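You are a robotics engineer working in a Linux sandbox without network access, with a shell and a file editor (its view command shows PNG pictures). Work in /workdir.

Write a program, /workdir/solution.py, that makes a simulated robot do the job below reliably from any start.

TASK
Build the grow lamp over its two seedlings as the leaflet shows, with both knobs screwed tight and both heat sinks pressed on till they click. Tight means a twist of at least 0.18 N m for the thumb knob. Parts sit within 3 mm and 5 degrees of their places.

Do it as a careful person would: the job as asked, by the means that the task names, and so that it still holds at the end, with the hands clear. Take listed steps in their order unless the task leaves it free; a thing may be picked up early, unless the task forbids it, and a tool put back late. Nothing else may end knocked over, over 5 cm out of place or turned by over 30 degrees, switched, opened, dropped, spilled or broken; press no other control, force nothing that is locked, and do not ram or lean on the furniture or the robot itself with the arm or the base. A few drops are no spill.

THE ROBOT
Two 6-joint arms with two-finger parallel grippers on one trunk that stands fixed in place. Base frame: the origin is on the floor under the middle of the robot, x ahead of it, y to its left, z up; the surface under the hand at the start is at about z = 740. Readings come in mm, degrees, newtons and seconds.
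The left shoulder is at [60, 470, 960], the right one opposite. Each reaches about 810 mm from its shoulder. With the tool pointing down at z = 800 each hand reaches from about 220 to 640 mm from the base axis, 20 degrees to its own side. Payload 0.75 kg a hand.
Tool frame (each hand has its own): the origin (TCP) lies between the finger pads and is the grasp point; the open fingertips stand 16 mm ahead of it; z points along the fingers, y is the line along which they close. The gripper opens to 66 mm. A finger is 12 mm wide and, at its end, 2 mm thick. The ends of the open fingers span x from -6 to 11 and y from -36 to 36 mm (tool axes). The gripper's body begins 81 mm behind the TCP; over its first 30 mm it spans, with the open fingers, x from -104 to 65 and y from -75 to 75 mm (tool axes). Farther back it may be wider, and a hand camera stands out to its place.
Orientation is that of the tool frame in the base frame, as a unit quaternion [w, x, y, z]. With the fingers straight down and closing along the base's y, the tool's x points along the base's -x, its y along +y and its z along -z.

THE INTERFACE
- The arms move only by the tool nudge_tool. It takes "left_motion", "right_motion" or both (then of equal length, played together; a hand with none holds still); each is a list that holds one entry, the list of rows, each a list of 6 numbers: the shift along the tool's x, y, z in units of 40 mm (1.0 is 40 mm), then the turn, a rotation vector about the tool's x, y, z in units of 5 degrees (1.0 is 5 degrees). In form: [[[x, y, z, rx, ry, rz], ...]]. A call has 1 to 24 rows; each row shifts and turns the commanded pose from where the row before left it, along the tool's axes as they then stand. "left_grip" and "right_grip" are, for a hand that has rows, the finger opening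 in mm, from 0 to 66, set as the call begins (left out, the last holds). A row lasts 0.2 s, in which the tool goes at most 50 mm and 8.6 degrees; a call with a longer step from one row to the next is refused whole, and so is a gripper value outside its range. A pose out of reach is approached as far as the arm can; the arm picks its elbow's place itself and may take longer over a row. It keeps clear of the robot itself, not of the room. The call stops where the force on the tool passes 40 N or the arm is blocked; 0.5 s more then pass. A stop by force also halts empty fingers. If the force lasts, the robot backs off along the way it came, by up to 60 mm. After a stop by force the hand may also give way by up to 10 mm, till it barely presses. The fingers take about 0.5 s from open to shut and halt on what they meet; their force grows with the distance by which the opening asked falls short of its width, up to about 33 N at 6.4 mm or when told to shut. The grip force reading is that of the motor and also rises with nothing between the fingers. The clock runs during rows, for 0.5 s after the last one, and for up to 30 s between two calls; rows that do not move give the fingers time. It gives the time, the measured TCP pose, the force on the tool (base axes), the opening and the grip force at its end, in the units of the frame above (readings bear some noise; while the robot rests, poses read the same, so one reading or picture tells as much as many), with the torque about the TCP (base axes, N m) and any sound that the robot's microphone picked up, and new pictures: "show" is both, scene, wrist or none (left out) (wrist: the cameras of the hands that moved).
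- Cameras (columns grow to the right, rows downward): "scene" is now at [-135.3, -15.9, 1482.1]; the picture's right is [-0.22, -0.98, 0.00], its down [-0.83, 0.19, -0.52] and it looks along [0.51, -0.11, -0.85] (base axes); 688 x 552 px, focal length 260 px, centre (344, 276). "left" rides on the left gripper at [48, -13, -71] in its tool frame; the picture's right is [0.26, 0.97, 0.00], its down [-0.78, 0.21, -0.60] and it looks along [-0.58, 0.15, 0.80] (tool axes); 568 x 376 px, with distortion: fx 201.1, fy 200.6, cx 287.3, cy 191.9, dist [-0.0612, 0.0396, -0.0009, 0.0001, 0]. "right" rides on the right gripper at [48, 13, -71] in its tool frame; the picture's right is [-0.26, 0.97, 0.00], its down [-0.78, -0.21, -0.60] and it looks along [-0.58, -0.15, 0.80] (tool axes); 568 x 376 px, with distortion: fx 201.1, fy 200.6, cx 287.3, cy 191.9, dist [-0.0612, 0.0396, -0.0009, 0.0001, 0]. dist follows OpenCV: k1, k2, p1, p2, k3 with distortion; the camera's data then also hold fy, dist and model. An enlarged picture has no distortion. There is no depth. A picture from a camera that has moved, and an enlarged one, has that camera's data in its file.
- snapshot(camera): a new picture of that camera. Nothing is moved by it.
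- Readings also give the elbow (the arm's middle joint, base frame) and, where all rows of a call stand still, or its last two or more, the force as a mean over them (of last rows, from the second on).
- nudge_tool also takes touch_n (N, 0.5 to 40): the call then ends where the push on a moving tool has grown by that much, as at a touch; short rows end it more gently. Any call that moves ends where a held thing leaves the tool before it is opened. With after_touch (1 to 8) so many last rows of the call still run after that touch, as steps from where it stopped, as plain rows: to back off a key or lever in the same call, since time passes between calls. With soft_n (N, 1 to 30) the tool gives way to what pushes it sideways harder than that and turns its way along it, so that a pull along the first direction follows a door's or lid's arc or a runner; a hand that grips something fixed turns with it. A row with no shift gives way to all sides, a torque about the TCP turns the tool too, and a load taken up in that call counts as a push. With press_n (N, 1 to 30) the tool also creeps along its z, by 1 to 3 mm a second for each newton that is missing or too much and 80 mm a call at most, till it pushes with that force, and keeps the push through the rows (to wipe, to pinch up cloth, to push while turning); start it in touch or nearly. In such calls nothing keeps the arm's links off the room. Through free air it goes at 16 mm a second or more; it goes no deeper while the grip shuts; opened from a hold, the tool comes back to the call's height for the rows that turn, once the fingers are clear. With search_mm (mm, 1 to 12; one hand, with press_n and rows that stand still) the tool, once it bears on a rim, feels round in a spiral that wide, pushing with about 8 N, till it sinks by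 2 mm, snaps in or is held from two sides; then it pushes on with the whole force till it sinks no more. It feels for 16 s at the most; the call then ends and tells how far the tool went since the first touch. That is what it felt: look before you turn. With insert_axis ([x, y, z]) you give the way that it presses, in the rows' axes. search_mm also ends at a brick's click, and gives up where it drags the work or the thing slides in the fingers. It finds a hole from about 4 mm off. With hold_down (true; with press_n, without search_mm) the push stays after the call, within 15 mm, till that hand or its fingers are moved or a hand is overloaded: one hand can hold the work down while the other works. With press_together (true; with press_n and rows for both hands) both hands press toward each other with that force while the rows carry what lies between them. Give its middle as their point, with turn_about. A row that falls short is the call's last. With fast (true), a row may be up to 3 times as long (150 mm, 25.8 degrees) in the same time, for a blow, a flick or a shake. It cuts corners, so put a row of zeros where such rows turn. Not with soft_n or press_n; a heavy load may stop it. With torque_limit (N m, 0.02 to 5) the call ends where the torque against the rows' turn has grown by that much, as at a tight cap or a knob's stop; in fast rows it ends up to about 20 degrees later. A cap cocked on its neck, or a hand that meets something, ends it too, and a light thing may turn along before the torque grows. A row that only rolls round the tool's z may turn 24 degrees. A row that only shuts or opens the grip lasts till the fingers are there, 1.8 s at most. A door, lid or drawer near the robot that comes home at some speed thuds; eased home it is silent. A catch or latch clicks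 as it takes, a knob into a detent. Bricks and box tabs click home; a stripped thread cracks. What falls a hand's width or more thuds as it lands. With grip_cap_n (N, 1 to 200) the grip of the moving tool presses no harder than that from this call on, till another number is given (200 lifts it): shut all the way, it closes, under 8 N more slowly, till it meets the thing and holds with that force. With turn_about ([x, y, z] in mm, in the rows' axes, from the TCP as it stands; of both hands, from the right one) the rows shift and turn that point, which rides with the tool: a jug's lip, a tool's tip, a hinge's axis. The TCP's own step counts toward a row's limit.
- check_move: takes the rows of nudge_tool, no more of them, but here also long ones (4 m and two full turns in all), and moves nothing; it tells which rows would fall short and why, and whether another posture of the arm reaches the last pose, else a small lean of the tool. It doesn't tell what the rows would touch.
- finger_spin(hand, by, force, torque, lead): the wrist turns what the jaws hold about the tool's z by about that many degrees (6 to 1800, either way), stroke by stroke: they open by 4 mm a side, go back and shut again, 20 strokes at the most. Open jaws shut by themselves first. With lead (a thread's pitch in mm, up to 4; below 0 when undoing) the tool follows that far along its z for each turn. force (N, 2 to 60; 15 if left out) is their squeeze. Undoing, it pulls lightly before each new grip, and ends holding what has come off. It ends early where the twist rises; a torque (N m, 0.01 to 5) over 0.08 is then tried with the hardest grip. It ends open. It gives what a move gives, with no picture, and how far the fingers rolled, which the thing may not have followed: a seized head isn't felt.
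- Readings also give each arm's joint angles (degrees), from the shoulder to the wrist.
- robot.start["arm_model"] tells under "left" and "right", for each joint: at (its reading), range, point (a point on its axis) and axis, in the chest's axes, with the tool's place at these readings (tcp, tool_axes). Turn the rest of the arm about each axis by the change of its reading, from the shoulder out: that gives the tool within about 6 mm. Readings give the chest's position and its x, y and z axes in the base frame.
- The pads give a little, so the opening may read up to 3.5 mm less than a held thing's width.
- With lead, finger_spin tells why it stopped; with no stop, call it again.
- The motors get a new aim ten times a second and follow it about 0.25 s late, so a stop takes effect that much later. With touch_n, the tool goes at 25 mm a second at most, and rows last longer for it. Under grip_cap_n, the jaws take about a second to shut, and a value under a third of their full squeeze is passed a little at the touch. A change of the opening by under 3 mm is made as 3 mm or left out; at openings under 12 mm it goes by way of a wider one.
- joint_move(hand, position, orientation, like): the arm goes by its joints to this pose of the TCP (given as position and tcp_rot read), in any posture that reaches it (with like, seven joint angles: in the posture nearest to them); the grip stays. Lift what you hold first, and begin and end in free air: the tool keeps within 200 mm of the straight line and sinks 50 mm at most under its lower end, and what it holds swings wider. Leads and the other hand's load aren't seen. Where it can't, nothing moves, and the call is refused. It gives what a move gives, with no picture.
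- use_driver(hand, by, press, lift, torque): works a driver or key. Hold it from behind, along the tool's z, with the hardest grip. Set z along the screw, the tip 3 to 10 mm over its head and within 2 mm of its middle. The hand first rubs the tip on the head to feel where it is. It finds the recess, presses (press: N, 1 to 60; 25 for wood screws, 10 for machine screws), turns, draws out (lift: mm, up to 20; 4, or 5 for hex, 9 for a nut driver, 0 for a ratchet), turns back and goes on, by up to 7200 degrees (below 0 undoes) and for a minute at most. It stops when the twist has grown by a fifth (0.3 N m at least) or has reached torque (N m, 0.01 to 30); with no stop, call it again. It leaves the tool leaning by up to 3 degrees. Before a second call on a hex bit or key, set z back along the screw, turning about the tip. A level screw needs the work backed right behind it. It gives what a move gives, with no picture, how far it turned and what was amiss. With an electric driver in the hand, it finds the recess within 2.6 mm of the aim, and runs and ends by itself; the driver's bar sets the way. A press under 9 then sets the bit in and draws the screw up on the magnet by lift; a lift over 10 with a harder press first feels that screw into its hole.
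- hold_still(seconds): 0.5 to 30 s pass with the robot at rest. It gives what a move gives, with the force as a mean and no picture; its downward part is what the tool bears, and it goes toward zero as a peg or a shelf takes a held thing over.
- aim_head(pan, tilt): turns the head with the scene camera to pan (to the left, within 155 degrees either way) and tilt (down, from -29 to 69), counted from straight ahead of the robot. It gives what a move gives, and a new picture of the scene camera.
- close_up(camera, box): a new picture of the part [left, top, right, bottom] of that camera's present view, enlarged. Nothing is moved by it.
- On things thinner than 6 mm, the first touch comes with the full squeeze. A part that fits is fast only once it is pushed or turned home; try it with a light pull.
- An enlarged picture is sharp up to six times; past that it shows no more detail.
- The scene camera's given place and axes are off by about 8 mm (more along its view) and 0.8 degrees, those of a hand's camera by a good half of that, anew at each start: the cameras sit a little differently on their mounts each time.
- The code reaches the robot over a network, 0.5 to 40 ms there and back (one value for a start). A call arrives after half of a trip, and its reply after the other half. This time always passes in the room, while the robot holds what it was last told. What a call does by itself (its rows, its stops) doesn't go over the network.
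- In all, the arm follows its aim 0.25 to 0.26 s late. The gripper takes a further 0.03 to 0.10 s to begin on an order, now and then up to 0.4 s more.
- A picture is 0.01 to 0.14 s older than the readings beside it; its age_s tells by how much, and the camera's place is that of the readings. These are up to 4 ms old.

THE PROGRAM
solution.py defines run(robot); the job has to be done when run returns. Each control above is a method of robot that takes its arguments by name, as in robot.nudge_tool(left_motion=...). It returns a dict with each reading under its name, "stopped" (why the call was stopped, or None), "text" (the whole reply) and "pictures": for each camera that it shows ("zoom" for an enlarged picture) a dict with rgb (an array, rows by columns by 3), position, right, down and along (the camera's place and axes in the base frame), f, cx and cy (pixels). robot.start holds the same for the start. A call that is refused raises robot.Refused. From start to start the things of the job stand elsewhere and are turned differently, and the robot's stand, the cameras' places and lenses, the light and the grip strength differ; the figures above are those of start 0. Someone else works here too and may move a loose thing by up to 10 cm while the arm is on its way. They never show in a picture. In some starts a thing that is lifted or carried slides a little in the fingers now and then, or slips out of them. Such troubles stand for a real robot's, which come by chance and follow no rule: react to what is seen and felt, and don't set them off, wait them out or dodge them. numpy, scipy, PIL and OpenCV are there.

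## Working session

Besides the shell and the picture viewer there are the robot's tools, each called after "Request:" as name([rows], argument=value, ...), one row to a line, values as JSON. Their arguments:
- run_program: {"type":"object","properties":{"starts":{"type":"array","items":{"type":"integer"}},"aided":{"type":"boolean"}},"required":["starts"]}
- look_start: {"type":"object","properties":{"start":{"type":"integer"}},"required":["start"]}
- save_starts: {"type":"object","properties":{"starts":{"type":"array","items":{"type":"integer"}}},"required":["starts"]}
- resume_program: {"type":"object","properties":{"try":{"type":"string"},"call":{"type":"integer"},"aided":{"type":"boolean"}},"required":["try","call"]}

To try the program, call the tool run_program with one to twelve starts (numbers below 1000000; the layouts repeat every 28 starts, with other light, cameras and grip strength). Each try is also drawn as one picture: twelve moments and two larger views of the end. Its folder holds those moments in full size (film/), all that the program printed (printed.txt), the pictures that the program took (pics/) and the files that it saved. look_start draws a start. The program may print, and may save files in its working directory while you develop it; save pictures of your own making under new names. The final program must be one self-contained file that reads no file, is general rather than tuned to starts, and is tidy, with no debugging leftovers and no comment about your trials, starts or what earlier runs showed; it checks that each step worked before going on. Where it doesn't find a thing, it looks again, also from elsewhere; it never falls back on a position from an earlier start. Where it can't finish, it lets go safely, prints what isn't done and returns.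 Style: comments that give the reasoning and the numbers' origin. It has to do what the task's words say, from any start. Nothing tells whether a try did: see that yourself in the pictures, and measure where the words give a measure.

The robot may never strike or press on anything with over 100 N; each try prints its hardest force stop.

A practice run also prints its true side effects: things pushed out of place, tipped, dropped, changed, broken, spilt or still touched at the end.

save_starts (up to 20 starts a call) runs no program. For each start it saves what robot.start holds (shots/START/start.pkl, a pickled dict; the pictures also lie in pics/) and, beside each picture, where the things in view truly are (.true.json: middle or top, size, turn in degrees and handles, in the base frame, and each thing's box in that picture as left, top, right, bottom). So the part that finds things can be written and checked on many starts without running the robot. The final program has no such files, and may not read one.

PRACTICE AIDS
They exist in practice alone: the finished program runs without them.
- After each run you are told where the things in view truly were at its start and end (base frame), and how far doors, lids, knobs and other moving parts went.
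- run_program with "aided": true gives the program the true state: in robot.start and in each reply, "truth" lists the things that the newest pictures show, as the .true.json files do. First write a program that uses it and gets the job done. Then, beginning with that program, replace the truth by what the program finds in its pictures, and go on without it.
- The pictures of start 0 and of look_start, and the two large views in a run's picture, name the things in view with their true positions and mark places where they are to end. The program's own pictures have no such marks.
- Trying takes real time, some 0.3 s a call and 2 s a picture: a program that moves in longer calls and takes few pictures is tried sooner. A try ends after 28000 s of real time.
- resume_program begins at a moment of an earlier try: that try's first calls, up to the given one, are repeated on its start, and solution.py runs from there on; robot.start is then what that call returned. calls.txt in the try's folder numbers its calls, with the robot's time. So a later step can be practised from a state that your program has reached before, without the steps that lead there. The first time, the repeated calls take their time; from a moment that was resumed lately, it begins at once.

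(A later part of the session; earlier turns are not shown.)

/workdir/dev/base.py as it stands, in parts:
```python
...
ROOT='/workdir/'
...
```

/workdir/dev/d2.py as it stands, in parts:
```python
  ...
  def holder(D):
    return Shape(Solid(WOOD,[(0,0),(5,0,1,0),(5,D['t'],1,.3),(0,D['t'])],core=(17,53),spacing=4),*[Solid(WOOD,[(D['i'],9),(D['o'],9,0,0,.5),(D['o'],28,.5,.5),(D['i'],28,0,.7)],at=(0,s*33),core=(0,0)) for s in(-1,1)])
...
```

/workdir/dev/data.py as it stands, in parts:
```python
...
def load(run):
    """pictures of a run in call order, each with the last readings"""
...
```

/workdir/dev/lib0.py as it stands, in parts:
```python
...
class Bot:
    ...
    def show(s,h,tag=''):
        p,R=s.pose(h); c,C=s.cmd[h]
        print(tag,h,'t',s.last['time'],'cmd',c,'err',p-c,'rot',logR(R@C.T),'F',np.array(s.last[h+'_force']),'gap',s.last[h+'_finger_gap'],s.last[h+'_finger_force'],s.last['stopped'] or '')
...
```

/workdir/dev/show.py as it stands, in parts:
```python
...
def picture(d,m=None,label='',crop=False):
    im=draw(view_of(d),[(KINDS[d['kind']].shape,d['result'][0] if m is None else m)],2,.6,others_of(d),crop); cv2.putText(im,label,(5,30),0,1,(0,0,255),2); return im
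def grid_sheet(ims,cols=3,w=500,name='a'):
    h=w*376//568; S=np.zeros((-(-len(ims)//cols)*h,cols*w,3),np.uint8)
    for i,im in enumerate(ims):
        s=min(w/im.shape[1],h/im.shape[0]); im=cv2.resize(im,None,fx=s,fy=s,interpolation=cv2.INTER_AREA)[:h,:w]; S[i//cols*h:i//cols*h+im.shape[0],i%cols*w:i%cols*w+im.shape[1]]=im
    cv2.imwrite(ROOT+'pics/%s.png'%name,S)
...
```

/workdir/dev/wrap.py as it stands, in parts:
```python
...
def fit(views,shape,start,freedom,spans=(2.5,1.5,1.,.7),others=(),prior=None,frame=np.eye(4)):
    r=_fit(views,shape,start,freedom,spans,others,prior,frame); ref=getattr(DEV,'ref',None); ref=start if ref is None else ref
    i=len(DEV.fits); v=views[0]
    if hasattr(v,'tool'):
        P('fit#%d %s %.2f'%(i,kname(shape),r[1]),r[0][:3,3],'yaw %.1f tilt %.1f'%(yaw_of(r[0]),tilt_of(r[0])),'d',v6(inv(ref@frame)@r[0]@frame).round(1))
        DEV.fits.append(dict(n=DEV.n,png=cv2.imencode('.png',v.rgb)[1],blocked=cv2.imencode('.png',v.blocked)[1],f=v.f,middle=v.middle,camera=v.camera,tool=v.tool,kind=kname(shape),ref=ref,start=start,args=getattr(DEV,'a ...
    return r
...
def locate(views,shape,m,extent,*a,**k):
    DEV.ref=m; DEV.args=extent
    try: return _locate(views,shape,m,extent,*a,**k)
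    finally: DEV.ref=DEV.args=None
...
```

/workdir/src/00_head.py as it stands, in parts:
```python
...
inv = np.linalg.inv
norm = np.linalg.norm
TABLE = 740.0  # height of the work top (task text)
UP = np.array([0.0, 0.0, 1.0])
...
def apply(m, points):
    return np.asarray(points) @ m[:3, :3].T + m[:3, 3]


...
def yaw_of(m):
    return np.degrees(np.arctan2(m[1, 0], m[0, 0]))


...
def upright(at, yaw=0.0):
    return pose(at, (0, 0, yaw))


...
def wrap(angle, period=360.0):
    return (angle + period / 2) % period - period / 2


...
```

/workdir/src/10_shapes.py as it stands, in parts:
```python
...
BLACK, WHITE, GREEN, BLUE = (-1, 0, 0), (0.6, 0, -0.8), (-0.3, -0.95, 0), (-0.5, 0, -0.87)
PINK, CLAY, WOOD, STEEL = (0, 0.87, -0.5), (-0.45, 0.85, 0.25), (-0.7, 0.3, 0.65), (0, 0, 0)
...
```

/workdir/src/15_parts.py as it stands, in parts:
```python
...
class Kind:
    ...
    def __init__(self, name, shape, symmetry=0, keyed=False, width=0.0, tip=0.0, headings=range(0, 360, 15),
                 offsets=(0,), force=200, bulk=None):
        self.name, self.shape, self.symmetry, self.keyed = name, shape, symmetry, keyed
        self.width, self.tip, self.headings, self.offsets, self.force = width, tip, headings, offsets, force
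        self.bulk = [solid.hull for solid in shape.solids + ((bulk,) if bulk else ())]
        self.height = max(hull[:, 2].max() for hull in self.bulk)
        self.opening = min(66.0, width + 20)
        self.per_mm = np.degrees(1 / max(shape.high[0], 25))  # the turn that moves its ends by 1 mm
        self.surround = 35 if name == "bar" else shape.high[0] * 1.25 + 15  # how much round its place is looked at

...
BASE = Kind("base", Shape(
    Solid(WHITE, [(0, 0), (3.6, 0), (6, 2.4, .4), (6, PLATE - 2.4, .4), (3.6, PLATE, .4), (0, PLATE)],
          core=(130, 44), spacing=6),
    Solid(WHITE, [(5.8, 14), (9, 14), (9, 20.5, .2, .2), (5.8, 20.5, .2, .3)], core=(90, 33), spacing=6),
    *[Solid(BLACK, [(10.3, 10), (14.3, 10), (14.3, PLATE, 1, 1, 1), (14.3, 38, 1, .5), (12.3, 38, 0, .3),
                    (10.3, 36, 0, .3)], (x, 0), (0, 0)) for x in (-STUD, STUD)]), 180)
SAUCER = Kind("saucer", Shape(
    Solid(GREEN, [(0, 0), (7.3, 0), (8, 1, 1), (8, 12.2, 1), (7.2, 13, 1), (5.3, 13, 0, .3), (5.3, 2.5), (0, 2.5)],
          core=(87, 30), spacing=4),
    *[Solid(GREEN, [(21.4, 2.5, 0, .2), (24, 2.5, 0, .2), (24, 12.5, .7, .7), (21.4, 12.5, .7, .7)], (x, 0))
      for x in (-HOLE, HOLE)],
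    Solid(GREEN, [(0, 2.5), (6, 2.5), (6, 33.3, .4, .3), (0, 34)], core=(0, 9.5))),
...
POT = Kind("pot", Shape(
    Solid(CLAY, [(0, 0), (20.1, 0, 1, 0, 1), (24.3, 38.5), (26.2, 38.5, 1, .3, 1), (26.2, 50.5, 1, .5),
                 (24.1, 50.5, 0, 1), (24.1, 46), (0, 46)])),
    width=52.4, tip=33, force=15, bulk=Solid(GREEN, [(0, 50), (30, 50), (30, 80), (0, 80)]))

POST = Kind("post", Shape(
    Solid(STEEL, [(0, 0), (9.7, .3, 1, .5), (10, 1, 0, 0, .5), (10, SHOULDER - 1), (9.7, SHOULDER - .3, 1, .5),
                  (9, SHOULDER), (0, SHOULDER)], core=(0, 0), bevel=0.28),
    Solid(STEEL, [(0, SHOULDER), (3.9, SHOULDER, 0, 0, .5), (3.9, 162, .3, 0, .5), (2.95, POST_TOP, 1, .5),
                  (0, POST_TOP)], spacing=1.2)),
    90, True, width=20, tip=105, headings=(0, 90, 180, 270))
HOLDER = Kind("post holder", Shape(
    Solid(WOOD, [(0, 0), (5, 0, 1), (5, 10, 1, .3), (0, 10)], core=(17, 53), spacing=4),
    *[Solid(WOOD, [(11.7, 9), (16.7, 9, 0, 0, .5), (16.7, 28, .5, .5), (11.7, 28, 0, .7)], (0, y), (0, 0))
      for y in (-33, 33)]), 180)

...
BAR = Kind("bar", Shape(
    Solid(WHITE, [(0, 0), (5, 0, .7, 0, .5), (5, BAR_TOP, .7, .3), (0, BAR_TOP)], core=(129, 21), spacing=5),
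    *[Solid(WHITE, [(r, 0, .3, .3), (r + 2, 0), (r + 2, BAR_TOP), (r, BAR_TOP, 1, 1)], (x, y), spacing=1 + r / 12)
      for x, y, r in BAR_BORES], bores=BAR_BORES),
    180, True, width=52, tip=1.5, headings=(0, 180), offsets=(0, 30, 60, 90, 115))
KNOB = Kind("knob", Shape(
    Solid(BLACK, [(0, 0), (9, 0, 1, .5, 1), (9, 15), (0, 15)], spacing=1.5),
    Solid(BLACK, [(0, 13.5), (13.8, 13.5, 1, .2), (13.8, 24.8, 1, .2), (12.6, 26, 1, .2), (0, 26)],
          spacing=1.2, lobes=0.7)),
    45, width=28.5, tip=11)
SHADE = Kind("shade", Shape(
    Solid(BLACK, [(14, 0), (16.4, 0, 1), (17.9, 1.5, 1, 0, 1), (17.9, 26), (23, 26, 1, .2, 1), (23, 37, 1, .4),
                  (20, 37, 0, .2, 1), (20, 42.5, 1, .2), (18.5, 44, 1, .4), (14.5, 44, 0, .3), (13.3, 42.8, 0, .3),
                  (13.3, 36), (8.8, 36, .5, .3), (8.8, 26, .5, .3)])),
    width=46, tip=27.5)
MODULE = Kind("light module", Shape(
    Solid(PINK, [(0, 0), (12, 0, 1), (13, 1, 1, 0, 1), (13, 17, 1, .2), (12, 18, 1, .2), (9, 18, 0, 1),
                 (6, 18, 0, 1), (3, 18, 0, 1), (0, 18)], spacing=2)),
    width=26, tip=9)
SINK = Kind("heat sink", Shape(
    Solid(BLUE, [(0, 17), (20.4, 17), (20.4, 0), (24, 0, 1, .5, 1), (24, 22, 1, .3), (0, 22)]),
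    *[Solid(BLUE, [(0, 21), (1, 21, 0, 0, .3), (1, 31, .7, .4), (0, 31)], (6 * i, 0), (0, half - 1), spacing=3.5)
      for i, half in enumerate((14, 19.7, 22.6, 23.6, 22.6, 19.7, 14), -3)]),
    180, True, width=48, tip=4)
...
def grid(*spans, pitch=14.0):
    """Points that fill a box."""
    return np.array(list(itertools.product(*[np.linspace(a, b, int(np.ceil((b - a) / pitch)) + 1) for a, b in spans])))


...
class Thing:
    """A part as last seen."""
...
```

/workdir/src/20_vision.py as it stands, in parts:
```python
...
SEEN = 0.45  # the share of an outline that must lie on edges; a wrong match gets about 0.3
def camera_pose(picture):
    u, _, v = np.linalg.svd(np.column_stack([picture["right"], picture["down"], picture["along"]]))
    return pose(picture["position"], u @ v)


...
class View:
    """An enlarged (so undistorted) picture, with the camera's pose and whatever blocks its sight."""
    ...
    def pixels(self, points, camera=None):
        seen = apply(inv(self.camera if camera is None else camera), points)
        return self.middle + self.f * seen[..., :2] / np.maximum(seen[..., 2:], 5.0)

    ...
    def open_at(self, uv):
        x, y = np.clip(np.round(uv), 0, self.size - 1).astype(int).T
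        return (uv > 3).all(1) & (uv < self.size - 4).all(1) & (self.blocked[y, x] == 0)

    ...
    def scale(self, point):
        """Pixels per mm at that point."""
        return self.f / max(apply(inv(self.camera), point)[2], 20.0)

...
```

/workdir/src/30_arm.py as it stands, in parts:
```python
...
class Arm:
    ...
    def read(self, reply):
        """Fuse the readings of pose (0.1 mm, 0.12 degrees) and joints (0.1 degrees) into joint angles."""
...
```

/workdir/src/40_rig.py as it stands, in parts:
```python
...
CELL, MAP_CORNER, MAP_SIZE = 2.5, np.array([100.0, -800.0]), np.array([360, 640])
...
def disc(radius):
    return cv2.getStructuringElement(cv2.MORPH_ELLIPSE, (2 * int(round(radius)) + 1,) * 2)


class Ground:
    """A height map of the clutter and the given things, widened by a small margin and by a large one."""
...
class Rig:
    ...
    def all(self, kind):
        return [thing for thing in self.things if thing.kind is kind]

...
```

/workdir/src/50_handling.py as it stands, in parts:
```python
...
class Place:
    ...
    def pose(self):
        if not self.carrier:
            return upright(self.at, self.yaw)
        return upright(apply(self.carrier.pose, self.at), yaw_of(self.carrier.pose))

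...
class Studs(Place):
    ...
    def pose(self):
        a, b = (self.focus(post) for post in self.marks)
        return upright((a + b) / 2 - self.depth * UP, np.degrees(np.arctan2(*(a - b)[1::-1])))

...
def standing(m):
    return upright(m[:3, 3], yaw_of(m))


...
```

```bash
cd /workdir; cat > dev/sv.py <<'E'
exec(open('/workdir/dev/show.py').read().split("if __name__")[0])
def survey_of(n):
    d=pickle.load(open(sorted(glob.glob(ROOT+'runs/*_start%d/survey.pkl'%n))[-1],'rb'))
    for p in d['pics']: p['rgb']=cv2.imdecode(p['rgb'],1)
    return d
E
cd dev; python3 - <<'E'
exec(open('sv.py').read())
ims=[survey_of(n)['pics'][-1]['rgb'][...,::-1] for n in range(112,124)]
print([ (survey_of(n)['pics'][0]['f'],survey_of(n)['pics'][1]['f']) for n in range(112,124)])
S=np.vstack([np.hstack([cv2.resize(im[100:420],None,fx=.75,fy=.75,interpolation=cv2.INTER_AREA) for im in ims[i:i+3]]) for i in range(0,12,3)])
cv2.imwrite('../pics/a.png',S)
P=survey_of(117)['pics']
S=np.vstack([np.hstack([P[i]['rgb'][...,::-1] for i in r]) for r in((6,5,4),(3,2,1))])
cv2.imwrite('../pics/b.png',cv2.resize(S,None,fx=.8,fy=.8,interpolation=cv2.INTER_AREA))
E
```

```text
[(350.6, 1471.8), (335.4, 1408.0), (276.6, 1161.7), (316.6, 1329.0), (326.2, 1369.9), (350.9, 1473.7), (264.3, 1109.6), (322.0, 1352.5), (341.1, 1432.5), (348.4, 1463.4), (260.5, 1094.0), (305.3, 1282.2)]
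```

View /workdir/pics/a.png

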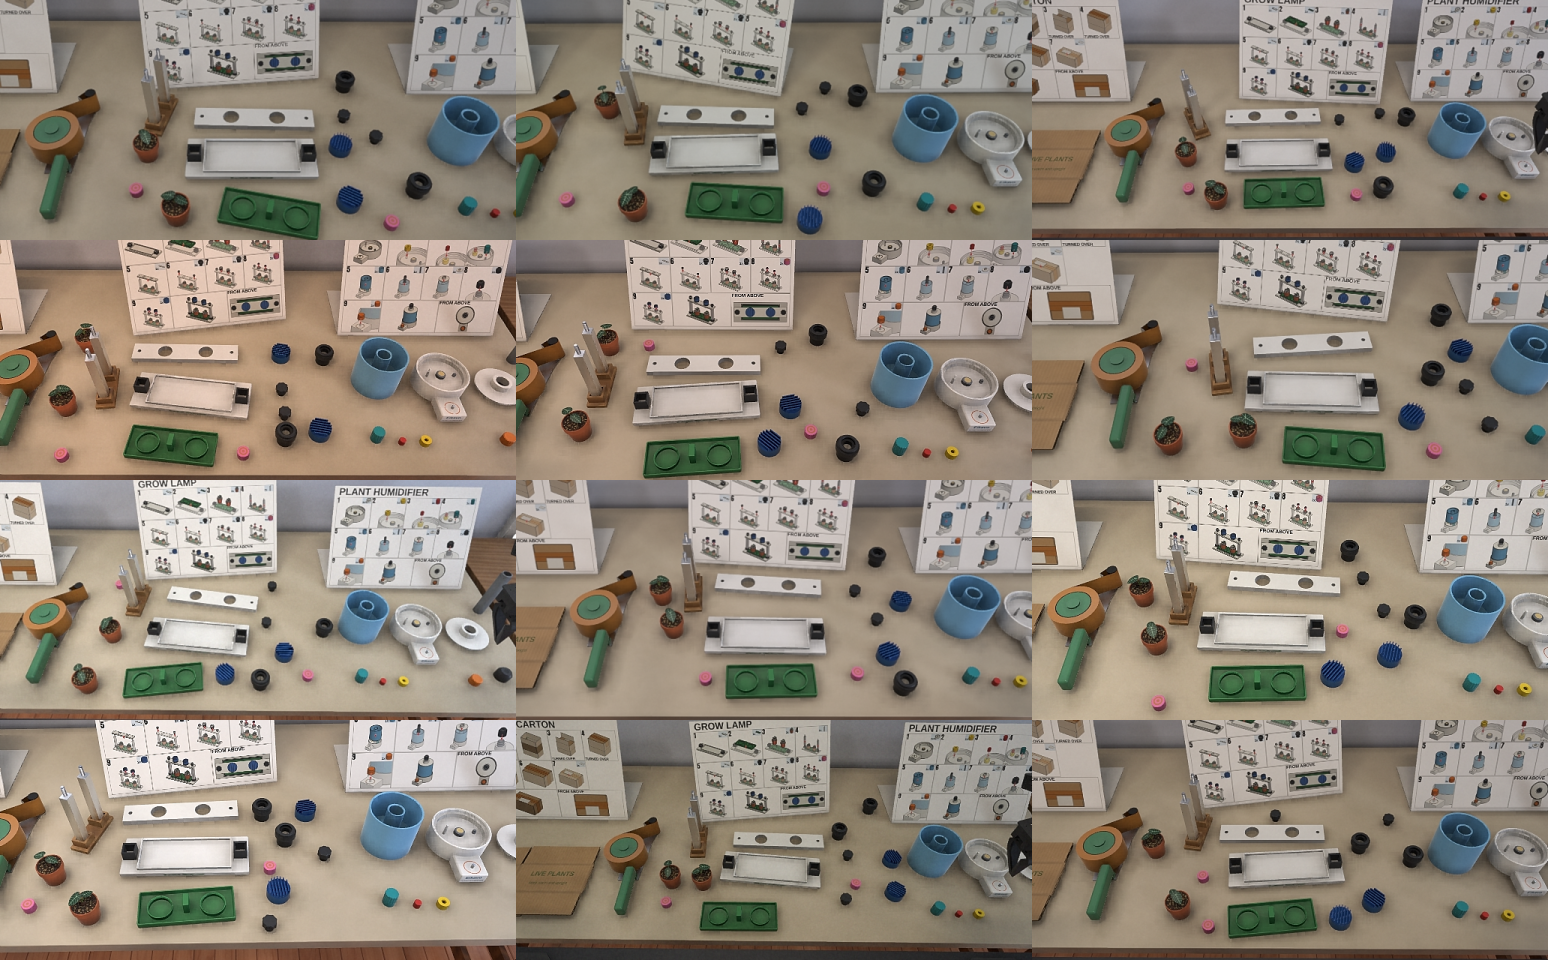

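View /workdir/pics/b.png

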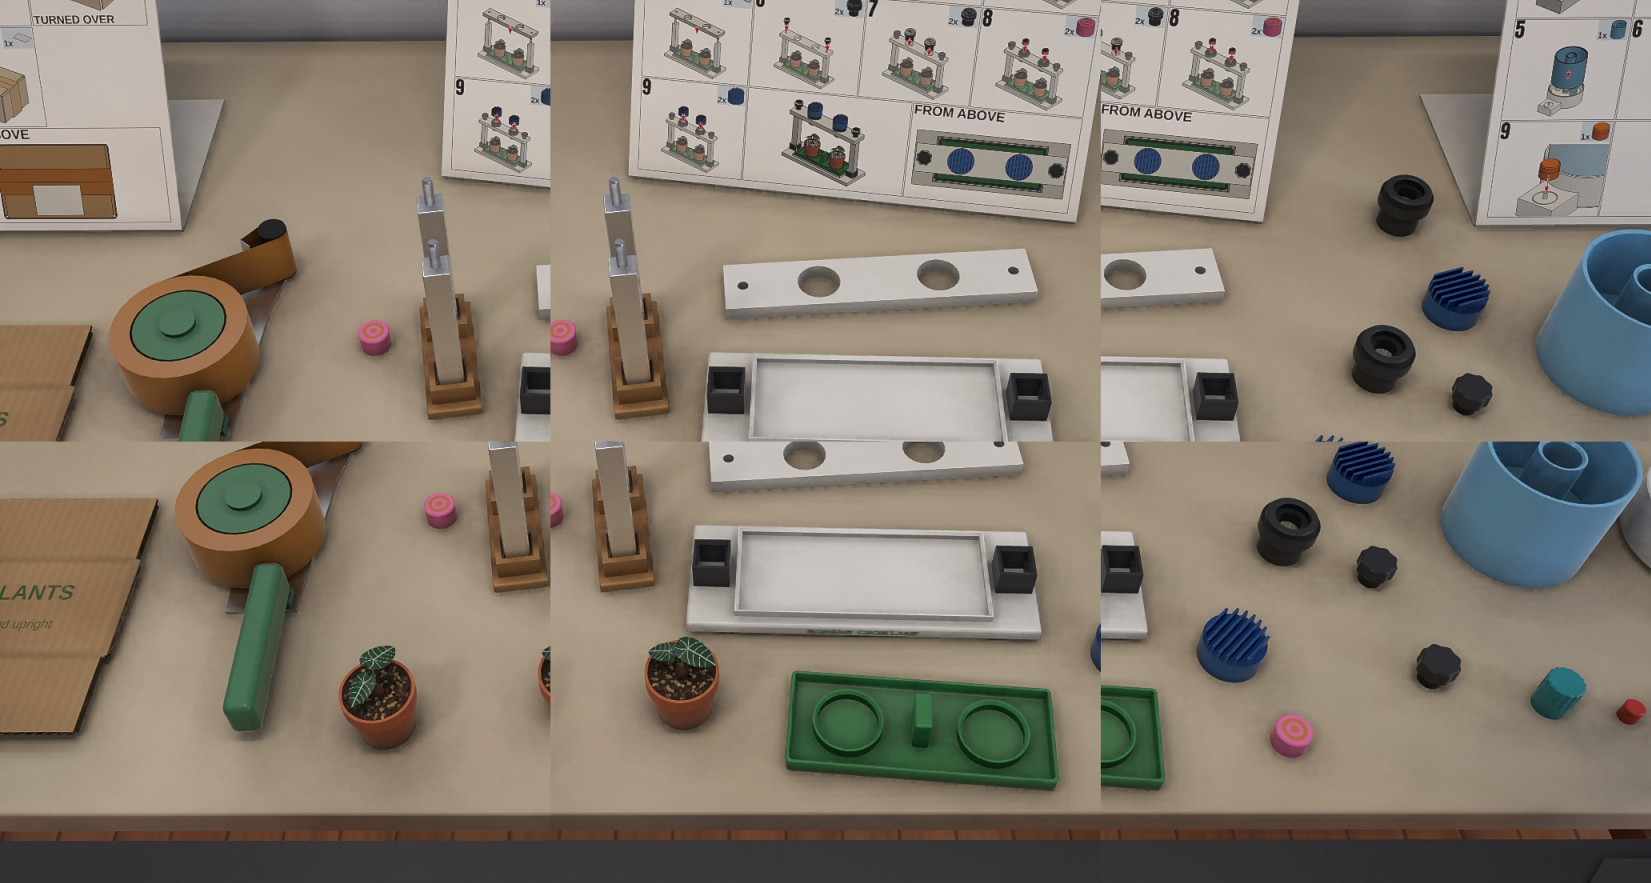

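```bash
cd /workdir/dev; cat >> sv.py <<'E'
NAMES={'lamp base':BASE,'pot saucer':SAUCER,'lamp bar':BAR,'square post':POST,'seedling pot':POT,'lamp shade':SHADE,'light module':MODULE,'thumb knob':KNOB,'heat sink':SINK,'post holder':HOLDER}
def true_list(d): return [Thing(NAMES[t['name']],upright((*t['centre'][:2],t['foot_top_z'][0]),t['yaw'])) for t in d['truth'] if t['name'] in NAMES]
def mosaic(pics,f=1100.):
    """the tiles pasted into one picture"""
    low=np.min([-f/p['f']*np.array([p['cx'],p['cy']]) for p in pics],0); high=np.max([f/p['f']*(np.array(p['rgb'].shape[1::-1])-[p['cx'],p['cy']]) for p in pics],0)
    rgb=np.zeros((*np.ceil(high-low).astype(int)[::-1],3),np.uint8)
    for p in pics:
        k=f/p['f']; o=-low-.5-k*(np.array([p['cx'],p['cy']])-.5)
        cv2.warpAffine(p['rgb'],np.array([[k,0,o[0]],[0,k,o[1]]]),rgb.shape[1::-1],rgb,borderMode=cv2.BORDER_TRANSPARENT)
    return dict(pics[0],rgb=rgb,f=f,cx=-low[0],cy=-low[1])
E
python3 - <<'E'
exec(open('sv.py').read())
d=survey_of(112); print([(np.round(p['along'],3),p['cx'],p['cy']) for p in d['pics'][:3]])
C={}
for n in range(112,124):
    d=survey_of(n); p=mosaic(d['pics'][1:7]); v=View(p,camera_pose(p)); T=true_list(d)
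    L=np.log(cv2.GaussianBlur(v.rgb.astype(np.float32),(0,0),1)+8)
    g=np.array([(x,y,740) for x in range(350,650,10) for y in range(-350,350,10)],float); uv=v.pixels(g).astype(int); uv=uv[v.open_at(uv)]
    t=np.median(L[uv[:,1],uv[:,0]],0); R=L-t; F=np.dstack([R.mean(2),R[...,0]-R[...,1],R[...,2]-R[...,1]])
    print(n,np.exp(t)-8,end=' ')
    C.setdefault('table',[]).append(F[uv[:,1],uv[:,0]])
    B=[t for t in T if t.kind is BASE][0]; m,s,_=locate([v],BASE.shape,B.pose,(30,30,0,0,0,4),(5,5,.1,.1,.1,3)); v.camera=B.pose@inv(m)@v.camera; E=[]
    for t in T:
        m,s,_=locate([v],t.kind.shape,t.pose,(8,8,0,0,0,0),(5,5,.1,.1,.1,3),[(o.kind.shape,o.pose) for o in T if o is not t])
        E.append('%s %.2f %.0f'%(t.kind.name.split()[-1][:4],s,norm((m-t.pose)[:2,3])))
        M=np.zeros(v.blocked.shape,np.uint8); cv2.fillConvexPoly(M,cv2.convexHull(v.pixels(apply(m,t.kind.shape.hull)).astype(np.int32)),1); M=cv2.erode(M,np.ones((5,5)))
        C.setdefault(t.kind.name,[]).append(F[M>0])
    print(' | '.join(E))
for k,v in C.items():
    a=np.vstack(v); print('%-13s'%k,*[np.percentile(a[:,i],[5,25,50,75,95]) for i in range(3)],'sd of medians',np.std([np.median(x,0) for x in v],0))
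E
```

```text
[(array([ 0.67, -0.  , -0.74]), 344.0, 276.0), (array([ 0.67, -0.  , -0.74]), -308.5, 60.2), (array([ 0.67, -0.  , -0.74]), 245.8, 60.0)]
112 [143.36 131.72 114.33] base 0.64 2 | sauc 0.77 2 | bar 0.74 2 | post 0.89 2 | pot 0.84 1 | shad 0.84 5 | modu 0.95 1 | post 0.91 3 | pot 0.78 3 | shad 0.83 5 | modu 0.95 4 | knob 0.73 5 | sink 0.81 4 | knob 0.78 4 | sink 0.85 3
113 [138.66 128.76 110.02] base 0.71 0 | sauc 0.81 2 | bar 0.76 2 | post 0.89 4 | pot 0.87 5 | shad 0.83 2 | modu 0.95 5 | post 0.90 6 | pot 0.82 4 | shad 0.81 4 | modu 0.95 2 | knob 0.85 2 | sink 0.97 2 | knob 0.86 3 | sink 0.94 4
114 [147.16 133.48 115.18] base 0.70 2 | sauc 0.82 1 | bar 0.92 1 | post 0.85 2 | pot 0.92 3 | shad 0.85 4 | modu 0.95 3 | post 0.87 3 | pot 0.89 3 | shad 0.81 4 | modu 0.95 4 | knob 0.79 3 | sink 0.95 3 | knob 0.85 2 | sink 0.95 4
115 [177.83 146.82 119.34] base 0.65 0 | sauc 0.69 3 | bar 0.63 5 | post 0.91 4 | pot 0.82 6 | shad 0.84 11 | modu 0.95 5 | post 0.90 5 | pot 0.78 3 | shad 0.85 8 | modu 0.96 6 | knob 0.69 8 | sink 0.69 9 | knob 0.70 8 | sink 0.76 8
116 [160.36 139.17 118.78] base 0.87 0 | sauc 0.89 2 | bar 0.88 2 | post 0.89 2 | pot 0.89 1 | shad 0.84 1 | modu 0.97 3 | post 0.90 1 | pot 0.73 2 | shad 0.86 3 | modu 0.95 1 | knob 0.74 1 | sink 0.95 0 | knob 0.83 3 | sink 0.94 0
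117 [154.77 140.01 120.32] base 0.70 2 | sauc 0.91 2 | bar 0.89 2 | post 0.64 4 | pot 0.87 3 | shad 0.86 8 | modu 0.96 3 | post 0.79 3 | pot 0.79 4 | shad 0.83 3 | modu 0.95 4 | knob 0.71 4 | sink 0.93 5 | knob 0.67 4 | sink 0.96 2
118 [185.89 172.65 150.55] base 0.72 1 | sauc 0.89 2 | bar 0.90 1 | post 0.87 4 | pot 0.87 3 | shad 0.85 3 | modu 0.90 4 | post 0.85 3 | pot 0.82 2 | shad 0.86 2 | modu 0.95 2 | knob 0.85 2 | sink 0.95 2 | knob 0.76 1 | sink 0.92 1
119 [158.72 143.29 124.93] base 0.70 0 | sauc 0.70 3 | bar 0.78 2 | post 0.83 7 | pot 0.82 7 | shad 0.85 4 | modu 0.95 4 | post 0.86 8 | pot 0.74 5 | shad 0.87 2 | modu 0.95 3 | knob 0.73 2 | sink 0.73 3 | knob 0.65 3 | sink 0.85 4
120 [173.11 157.57 133.61] base 0.72 0 | sauc 0.78 3 | bar 0.90 2 | post 0.93 3 | pot 0.84 2 | shad 0.88 5 | modu 0.95 2 | post 0.91 3 | pot 0.75 1 | shad 0.88 4 | modu 0.96 3 | knob 0.76 4 | sink 0.93 4 | knob 0.81 4 | sink 0.92 3
121 [183.57 167.82 147.89] base 0.70 2 | sauc 0.84 3 | bar 0.90 3 | post 0.75 3 | pot 0.71 4 | shad 0.87 4 | modu 0.95 2 | post 0.77 4 | pot 0.86 2 | shad 0.85 2 | modu 0.95 1 | knob 0.66 4 | sink 0.97 3 | knob 0.77 3 | sink 0.92 5
122 [141.42 128.31 105.25] base 0.76 2 | sauc 0.83 3 | bar 0.81 3 | post 0.89 4 | pot 0.82 4 | shad 0.86 2 | modu 0.95 5 | post 0.93 6 | pot 0.88 4 | shad 0.87 4 | modu 0.95 1 | knob 0.79 1 | sink 0.91 2 | knob 0.62 1 | sink 0.94 1
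123 [147.48 132.83 111.77] base 0.73 0 | sauc 0.92 2 | bar 0.87 3 | post 0.82 2 | pot 0.77 1 | shad 0.82 5 | modu 0.95 1 | post 0.83 3 | pot 0.83 4 | shad 0.86 6 | modu 0.95 3 | knob 0.78 5 | sink 0.95 3 | knob 0.83 9 | sink 0.93 3
table         [-0.96 -0.17 -0.    0.07  0.33] [-0.36 -0.06 -0.    0.01  0.1 ] [-0.16 -0.01 -0.    0.09  0.16] sd of medians [0. 0. 0.]
base          [-1.1   0.    0.23  0.31  0.35] [-0.08 -0.07 -0.07 -0.06 -0.05] [0.09 0.11 0.12 0.12 0.14] sd of medians [0.01 0.   0.01]
saucer        [-1.31 -0.92 -0.72 -0.63 -0.53] [-0.87 -0.64 -0.58 -0.51 -0.42] [-0.42 -0.31 -0.28 -0.24 -0.19] sd of medians [0.02 0.01 0.01]
bar           [-0.42 -0.1   0.32  0.33  0.35] [-0.07 -0.07 -0.06 -0.05  0.01] [-0.01  0.1   0.11  0.12  0.12] sd of medians [0.01 0.   0.01]
post          [-0.61 -0.29 -0.2  -0.11  0.07] [-0.09 -0.02  0.02  0.04  0.18] [-0.19 -0.02  0.    0.06  0.18] sd of medians [0.06 0.01 0.02]
pot           [-1.4  -1.07 -0.82 -0.65 -0.4 ] [-0.28  0.08  0.2   0.41  0.5 ] [-0.25 -0.18 -0.11 -0.04  0.02] sd of medians [0.06 0.05 0.02]
shade         [-1.87 -1.45 -1.29 -1.07 -0.88] [-0.11 -0.09 -0.07 -0.03 -0.01] [0.03 0.08 0.14 0.17 0.21] sd of medians [0.06 0.01 0.01]
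light module  [-0.59 -0.35 -0.11 -0.01  0.03] [0.37 0.43 0.49 0.53 0.57] [-0.07  0.17  0.35  0.42  0.47] sd of medians [0.03 0.01 0.03]
knob          [-1.46 -1.21 -1.02 -0.97 -0.87] [-0.11 -0.1  -0.08 -0.04 -0.01] [0.04 0.1  0.16 0.18 0.2 ] sd of medians [0.04 0.01 0.01]
heat sink     [-1.8  -1.19 -0.95 -0.83 -0.63] [-0.69 -0.6  -0.52 -0.44 -0.2 ] [0.35 0.49 0.66 0.73 0.95] sd of medians [0.08 0.04 0.01]
```

```bash
cd /workdir; cat > src/45_survey.py <<'E'


# ---------------------------------------------------------------- finding the parts

STOCK = {BASE: 1, SAUCER: 1, BAR: 1, HOLDER: 1, POST: 2, POT: 2, SINK: 2, MODULE: 2, SHADE: 2, KNOB: 2}
# Colours against the table's own, which cancels the light and the camera's cast: the logarithms of
# brightness, of red over green and of blue over green, then the scatter of each (measured in close-ups).
TONES = {WHITE: (.28, -.07, .12, .2, .04, .05), GREEN: (-.75, -.58, -.28, .35, .2, .12),
         CLAY: (-.75, .43, -.15, .35, .11, .11), WOOD: (-.65, .24, -.27, .35, .08, .11),
         BLACK: (-1.35, -.07, .14, .4, .1, .12), PINK: (-.15, .49, .33, .35, .13, .22),
         BLUE: (-1.05, -.52, .66, .45, .2, .22)}
MAP_POINTS = np.dstack([*(MAP_CORNER[:, None, None] + CELL * np.indices(MAP_SIZE)), np.full(MAP_SIZE, TABLE)])


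class Outlook:
    """A wide view of the table, sorted by colour."""

    def __init__(self, view):
        self.view = view
        logs = np.log(cv2.GaussianBlur(view.rgb.astype(np.float32), (0, 0), 1) + 8)
        # Most of the work area is bare, so its median is the table's colour.
        uv = view.pixels(grid((300, 700), (-400, 400), (TABLE, TABLE), pitch=6))
        x, y = uv[view.open_at(uv)].astype(int).T
        logs -= np.median(logs[y, x], axis=0)
        self.tone = np.dstack([logs.mean(2), logs[..., 0] - logs[..., 1], logs[..., 2] - logs[..., 1]])
        self.cast = norm(self.tone[..., 1:], axis=2)
        self.bare = (self.cast < 0.07) & (self.tone[..., 0] > -0.4)

    def likeness(self, hue):
        tone = np.array(TONES[hue], np.float32)
        return np.exp(-0.25 * (((self.tone - tone[:3]) / tone[3:]) ** 2).sum(2) ** 2 / 3)

    def flat(self, picture, height):
        """The picture laid out on the map's cells, as if all that it shows were this high over the table."""
        uv = self.view.pixels(MAP_POINTS + height * UP).astype(np.float32)
        return cv2.remap(picture.astype(np.float32), uv, None, cv2.INTER_LINEAR)

    def cover(self, things, margin=0.0):
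        """Which pixels these things take up, with margin mm round them."""
        mask = np.zeros(self.bare.shape, np.uint8)
        for thing in things:
            for hull in thing.kind.bulk:
                corners = cv2.convexHull(np.clip(self.view.pixels(apply(thing.pose, hull)), -2e4, 2e4).astype(np.int32))
                cv2.fillConvexPoly(mask, corners, 1)
                cv2.polylines(mask, [corners], True, 1, int(2 * margin * self.view.scale(thing.at)) + 1)
        return mask > 0

    def shows_gone(self, thing):
        """Whether there is bare table where the thing should be. The steel posts mirror the table."""
        inside = self.cover([thing])
        return thing.kind is not POST and inside.any() and self.bare[inside].mean() > 0.5

    def guesses(self, kind, likeness):
        """The poses at which the kind's footprint is best filled by its colour, with little of that round it."""
        flat = self.flat(likeness, 0.4 * kind.shape.high[2])
        half, scores = int(kind.radius / CELL) + 10, []
        yaws = range(0, 180, 10) if kind.radius > 40 else [0]
        for yaw in yaws:
            corners = np.round(apply(upright((0, 0, 0), yaw), kind.shape.hull)[:, 1::-1] / CELL + half)
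            stamp = cv2.fillConvexPoly(np.zeros((2 * half + 1,) * 2, np.float32), cv2.convexHull(corners.astype(np.int32)), 1)
            ring = cv2.dilate(stamp, disc(9)) - cv2.dilate(stamp, disc(4))
            scores.append(cv2.filter2D(flat, -1, stamp / stamp.sum() - ring / ring.sum()))
        score, best = np.max(scores, axis=0), np.argmax(scores, axis=0)
        for _ in range(4):
            cell = np.unravel_index(score.argmax(), score.shape)
            if score[cell] > 0.08:
                yield upright(MAP_POINTS[cell], yaws[best[cell]])
            score[norm(MAP_POINTS - MAP_POINTS[cell], axis=2) < 25] = 0

    def find(self, kind, known):
        """The best match for a further part of this kind that stands on the table, or None."""
        view, others = self.view, [(thing.kind.shape, thing.pose) for thing in known]
        if kind is POST:
            slots = [holder.pose @ pose((0, y, 10)) for holder in known if holder.kind is HOLDER for y in (-33, 33)]
            found = [(*locate([view], kind.shape, m, (5, 5, 0, 0, 0, 0), (3, 3, .1, .1, .1, 1), others)[1::-1], 0)
                     for m in slots if all(norm(thing.at - m[:3, 3]) > 20 for thing in known)]
            share, m, _ = max(found, key=lambda option: option[0], default=(0, None, 0))
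            return Thing(kind, m) if share > 0.6 else None
        free = ~self.cover(known, 3) & (view.blocked == 0)
        likeness, best = self.likeness(kind.shape.solids[0].hue) * free, (0.0, None)
        for m in self.guesses(kind, likeness):
            spin = 10 if kind.radius > 40 else kind.symmetry / 2 * kind.keyed
            m, share, _ = locate([view], kind.shape, m, (14, 14, 0, 0, 0, spin), (5, 5, .1, .1, .1, 5 if spin else .01), others)
            inside = self.cover([Thing(kind, m)]) & free
            fill = likeness[inside].sum() / (inside.sum() + 20)
            DEBUG(kind, m, share, fill)
            if share > SEEN and fill > kind.fill and share + fill > best[0]:
                best = share + fill, Thing(kind, m)
        return best[1]

    def table(self):
        """Which cells of the map lie on the table."""
        bare = cv2.morphologyEx((self.flat(self.bare, 0) > 0.5).astype(np.uint8), cv2.MORPH_OPEN, disc(6))
        return cv2.fillConvexPoly(0 * bare, cv2.convexHull(cv2.findNonZero(bare)), 1) > 0

    def clutter(self, known):
        """Heights of all else on the table: as tall as it can be, going by its outline in this one view."""
        odd = ((self.cast > 0.1) | (self.tone[..., 0] < -0.75)) & ~self.cover(known, 6)
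        odd = cv2.morphologyEx(odd.astype(np.uint8), cv2.MORPH_OPEN, disc(3))
        odd = cv2.morphologyEx(odd, cv2.MORPH_CLOSE, disc(3))
        # A known thing may hide the lower part of another.
        taken, tops = self.table(), np.full(MAP_SIZE, TABLE, np.float32)
        for height in range(0, 220, 10):
            taken &= self.flat(odd, height) > 0.5
            tops += 10 * taken
        return tops
E
python3 - <<'E'
import re
s=open('/workdir/src/15_parts.py').read()
s=s.replace("offsets=(0,), force=200, bulk=None):","offsets=(0,), force=200, bulk=None, fill=0.5):")
s=s.replace("        self.opening = min","        self.radius, self.fill = norm(shape.hull[:, :2], axis=1).max(), fill\n        self.opening = min")
s=s.replace("width=52.4, tip=33, force=15,","width=52.4, tip=33, force=15, fill=0.15,").replace("for y in (-33, 33)]), 180)","for y in (-33, 33)]), 180, fill=0.2)")
open('/workdir/src/15_parts.py','w').write(s)
E
cd dev; cat > s1.py <<'E'
exec(open('sv.py').read()); exec(src('40','45'))
D=[]
def DEBUG(*a): D.append(a)
ims=[]
for n in map(int,sys.argv[1:]):
    t0=time.time(); d=survey_of(n); p=mosaic(d['pics'][1:7],d['pics'][0]['f']*4); v=View(p,camera_pose(p)); T=true_list(d); o=Outlook(v); K=[]; D.clear()
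    b=o.find(BASE,[]); m,s,_=fit([v],BASE.shape,b.pose,(30,30,30,.3,.3,3),(4,3,2,2)); B=[t for t in T if t.kind is BASE][0].pose
    if abs(wrap(yaw_of(B)-yaw_of(m)))>90: B=B@upright((0,0,0),180)
    v.camera=B@inv(standing(m) if 0 else upright(m[:3,3],yaw_of(m)))@v.camera; D.clear()
    for kind,c in STOCK.items():
        for _ in range(c):
            t=o.find(kind,K)
            if t: K.append(t)
            else: print('MISSING',kind.name)
    def err(k,m): return min([(norm((t.pose-m)[:2,3]),abs(wrap(yaw_of(t.pose)-yaw_of(m),k.symmetry or 1))*(k.keyed or k is BASE)) for t in T if t.kind is k],default=(-1,0))
    print(n,'%.0fs'%(time.time()-t0),' '.join('%s %.0f/%.0f'%(t.kind.name.split()[-1][:4],*err(t.kind,t.pose)) for t in K))
    print('    true',' '.join('%s %.2f,%.2f'%(k.name.split()[-1][:4],min(x[2] for x in L),min(x[3] for x in L)) for k in STOCK for L in [[x for x in D if x[0] is k and err(k,x[1])[0]<8]] if L))
    print('    false',{'%s %.2f,%.2f'%(x[0].name.split()[-1][:4],x[2],x[3]) for x in D if err(x[0],x[1])[0]>=8 and x[2]>.4 and x[3]>.1})
    C=o.clutter(K); G=Ground(C,K); im=np.dstack([np.clip((G.tops-TABLE)*1.1+40*(G.tops>TABLE),0,255),np.clip((C-TABLE)*1.1+40*(C>TABLE),0,255),60*o.table()]).astype(np.uint8)[::-1,::-1]; ims.append(im[50:330,60:580])
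grid_sheet(ims,3,520)
E
python3 s1.py $(seq 112 123)
```

```text
112 17s base 0/0 sauc 1/0 bar 1/0 hold -1/0 post 2/0 post 1/0 pot 1/0 pot 1/0 sink 1/0 sink 1/0 modu 0/0 modu 1/0 shad 1/0 shad 1/0 knob 0/0 knob 1/0
    true base 0.82,0.75 sauc 0.93,0.82 bar 0.82,0.68 hold 0.20,0.46 pot 0.76,0.22 sink 0.90,0.66 modu 0.95,0.71 shad 0.81,0.81 knob 0.70,0.79
    false {'modu 0.47,0.32', 'sauc 0.45,0.77', 'knob 0.53,0.24', 'sauc 0.45,0.78', 'knob 0.44,0.39', 'base 0.42,0.73'}
113 16s base 0/0 sauc 3/1 bar 2/0 hold -1/0 post 4/1 post 5/1 pot 4/0 pot 4/0 sink 2/1 sink 4/0 modu 5/0 modu 2/0 shad 2/0 shad 4/0 knob 1/0 knob 3/0
    true base 0.68,0.75 sauc 0.81,0.84 bar 0.73,0.68 hold 0.19,0.38 pot 0.76,0.22 sink 0.94,0.75 modu 0.94,0.76 shad 0.81,0.82 knob 0.85,0.79
    false {'sauc 0.45,0.80', 'modu 0.41,0.64', 'knob 0.45,0.20', 'base 0.40,0.73', 'modu 0.41,0.35', 'sauc 0.47,0.79', 'base 0.42,0.74', 'shad 0.41,0.74', 'knob 0.42,0.37'}
114 14s base 0/0 sauc 0/0 bar 2/0 hold -1/0 post 1/0 post 2/0 pot 3/0 pot 2/0 sink 1/0 sink 1/0 modu 2/0 modu 1/0 shad 1/0 shad 1/0 knob 1/0 knob 1/0
    true base 0.86,0.75 sauc 0.88,0.83 bar 0.41,0.68 hold 0.20,0.33 pot 0.88,0.22 sink 0.93,0.66 modu 0.95,0.72 shad 0.82,0.80 knob 0.80,0.75
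    false {'sauc 0.49,0.79', 'bar 0.45,0.68', 'knob 0.47,0.36', 'sauc 0.42,0.65', 'base 0.47,0.74', 'modu 0.42,0.31', 'sauc 0.50,0.80', 'base 0.42,0.73'}
MISSING pot
115 15s base 3/1 sauc 3/1 bar 3/0 hold -1/0 post 3/1 post 4/0 pot 2/0 sink 7/0 sink 7/0 modu 3/0 modu 6/0 shad 9/0 shad 7/0 knob 7/0 knob 7/0
    true base 0.50,0.70 sauc 0.67,0.79 bar 0.33,0.63 hold 0.26,0.39 pot 0.74,0.15 sink 0.69,0.61 modu 0.95,0.70 shad 0.86,0.77 knob 0.66,0.73
    false {'modu 0.48,0.31', 'shad 0.89,0.77'}
116 16s base 0/0 sauc 2/0 bar 2/0 hold -1/0 post 1/0 post 2/0 pot 1/0 pot 2/0 sink 0/0 sink 0/0 modu 3/0 modu 0/0 shad 2/0 shad 1/0 knob 3/0 knob 1/0
    true base 0.46,0.70 sauc 0.91,0.81 bar 0.84,0.66 hold 0.26,0.40 pot 0.68,0.27 sink 0.93,0.59 modu 0.95,0.72 shad 0.86,0.80 knob 0.75,0.76
    false {'sauc 0.48,0.77', 'sauc 0.48,0.76', 'knob 0.53,0.21', 'modu 0.48,0.34', 'knob 0.44,0.36'}
117 17s base 0/0 sauc 1/0 bar 2/0 hold -1/0 post 3/0 post 2/0 pot 2/0 pot 2/0 sink 1/0 sink 3/0 modu 3/0 modu 2/0 shad 6/0 shad 2/0 knob 2/0 knob 2/0
    true base 0.89,0.76 sauc 0.94,0.82 bar 0.46,0.68 hold 0.19,0.34 pot 0.72,0.22 sink 0.47,0.66 modu 0.47,0.60 shad 0.84,0.83 knob 0.90,0.81
    false {'sauc 0.46,0.77', 'sauc 0.47,0.78', 'knob 0.46,0.40', 'base 0.42,0.74', 'base 0.43,0.74', 'modu 0.47,0.34', 'bar 0.43,0.67'}
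118 14s base 0/0 sauc 2/1 bar 1/0 hold -1/0 post 3/1 post 2/1 pot 2/0 pot 2/0 sink 3/0 sink 1/0 modu 3/0 modu 3/0 shad 2/0 shad 4/0 knob 2/0 knob 3/0
    true base 0.88,0.73 sauc 0.89,0.83 bar 0.89,0.67 hold 0.20,0.40 pot 0.85,0.26 sink 0.91,0.61 modu 0.61,0.71 shad 0.83,0.79 knob 0.85,0.72
    false {'sauc 0.57,0.79', 'base 0.46,0.71', 'modu 0.42,0.30', 'base 0.56,0.71', 'sauc 0.42,0.64', 'bar 0.41,0.65', 'sauc 0.51,0.78'}
119 16s base 0/0 sauc 1/0 bar 1/0 hold -1/0 post 3/1 post 4/1 pot 4/0 pot 2/0 sink 3/0 sink 2/0 modu 2/0 modu 2/0 shad 3/0 shad 2/0 knob 2/0 knob 3/0
    true base 0.68,0.75 sauc 0.51,0.78 bar 0.90,0.70 hold 0.17,0.26 pot 0.72,0.22 sink 0.74,0.64 modu 0.95,0.71 shad 0.86,0.80 knob 0.60,0.77
    false {'modu 0.43,0.33', 'sauc 0.47,0.77', 'bar 0.41,0.67'}
MISSING bar
120 16s base 0/0 sauc 1/0 hold -1/0 post 1/0 post 1/0 pot 2/0 pot 3/0 sink 1/0 sink 0/1 modu 1/0 modu 1/0 shad 1/0 shad 3/0 knob 2/0 knob 2/0
    true base 0.91,0.76 sauc 0.94,0.82 hold 0.30,0.44 pot 0.77,0.25 sink 0.91,0.68 modu 0.48,0.60 shad 0.88,0.83 knob 0.74,0.80
    false {'sauc 0.50,0.77', 'sauc 0.48,0.77', 'base 0.50,0.74', 'sauc 0.41,0.63', 'knob 0.46,0.39', 'modu 0.54,0.34', 'base 0.43,0.73'}
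MISSING pot
121 17s base 0/0 sauc 1/0 bar 2/0 hold -1/0 post 1/0 post 3/0 pot 4/0 sink 2/0 sink 4/1 modu 2/0 modu 0/0 shad 3/0 shad 1/0 knob 2/0 knob 2/0
    true base 0.93,0.72 sauc 0.93,0.82 bar 0.94,0.67 hold 0.36,0.57 pot 0.91,0.28 sink 0.59,0.65 modu 0.41,0.65 shad 0.46,0.77 knob 0.63,0.76
    false {'base 0.47,0.70', 'bar 0.48,0.65', 'sauc 0.48,0.78', 'base 0.47,0.71', 'bar 0.43,0.64', 'knob 0.43,0.36'}
122 14s base 0/0 sauc 1/0 bar 1/0 hold -1/0 post 1/1 post 1/1 pot 3/0 pot 1/0 sink 1/0 sink 1/1 modu 1/0 modu 1/0 shad 1/0 shad 3/0 knob 1/0 knob 0/0
    true base 0.91,0.75 sauc 0.50,0.78 bar 0.39,0.65 hold 0.32,0.37 pot 0.82,0.23 sink 0.84,0.68 modu 0.95,0.75 shad 0.87,0.79 knob 0.62,0.75
    false {'sauc 0.49,0.77', 'base 0.51,0.74', 'knob 0.50,0.37', 'modu 0.46,0.30', 'base 0.44,0.74'}
123 16s base 0/0 sauc 2/0 bar 3/0 hold -1/0 post 2/1 post 2/1 pot 4/0 pot 1/0 sink 3/0 sink 3/0 modu 1/0 modu 3/0 shad 5/0 shad 5/0 knob 5/0 knob 8/0
    true base 0.72,0.76 sauc 0.93,0.82 bar 0.45,0.67 hold 0.32,0.30 pot 0.77,0.23 sink 0.94,0.66 modu 0.48,0.65 shad 0.82,0.83 knob 0.90,0.78
    false {'base 0.48,0.75', 'sauc 0.49,0.77', 'sauc 0.47,0.77', 'sink 0.42,0.60', 'base 0.44,0.75', 'sauc 0.41,0.64', 'knob 0.48,0.38', 'bar 0.40,0.67', 'knob 0.85,0.81'}
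```

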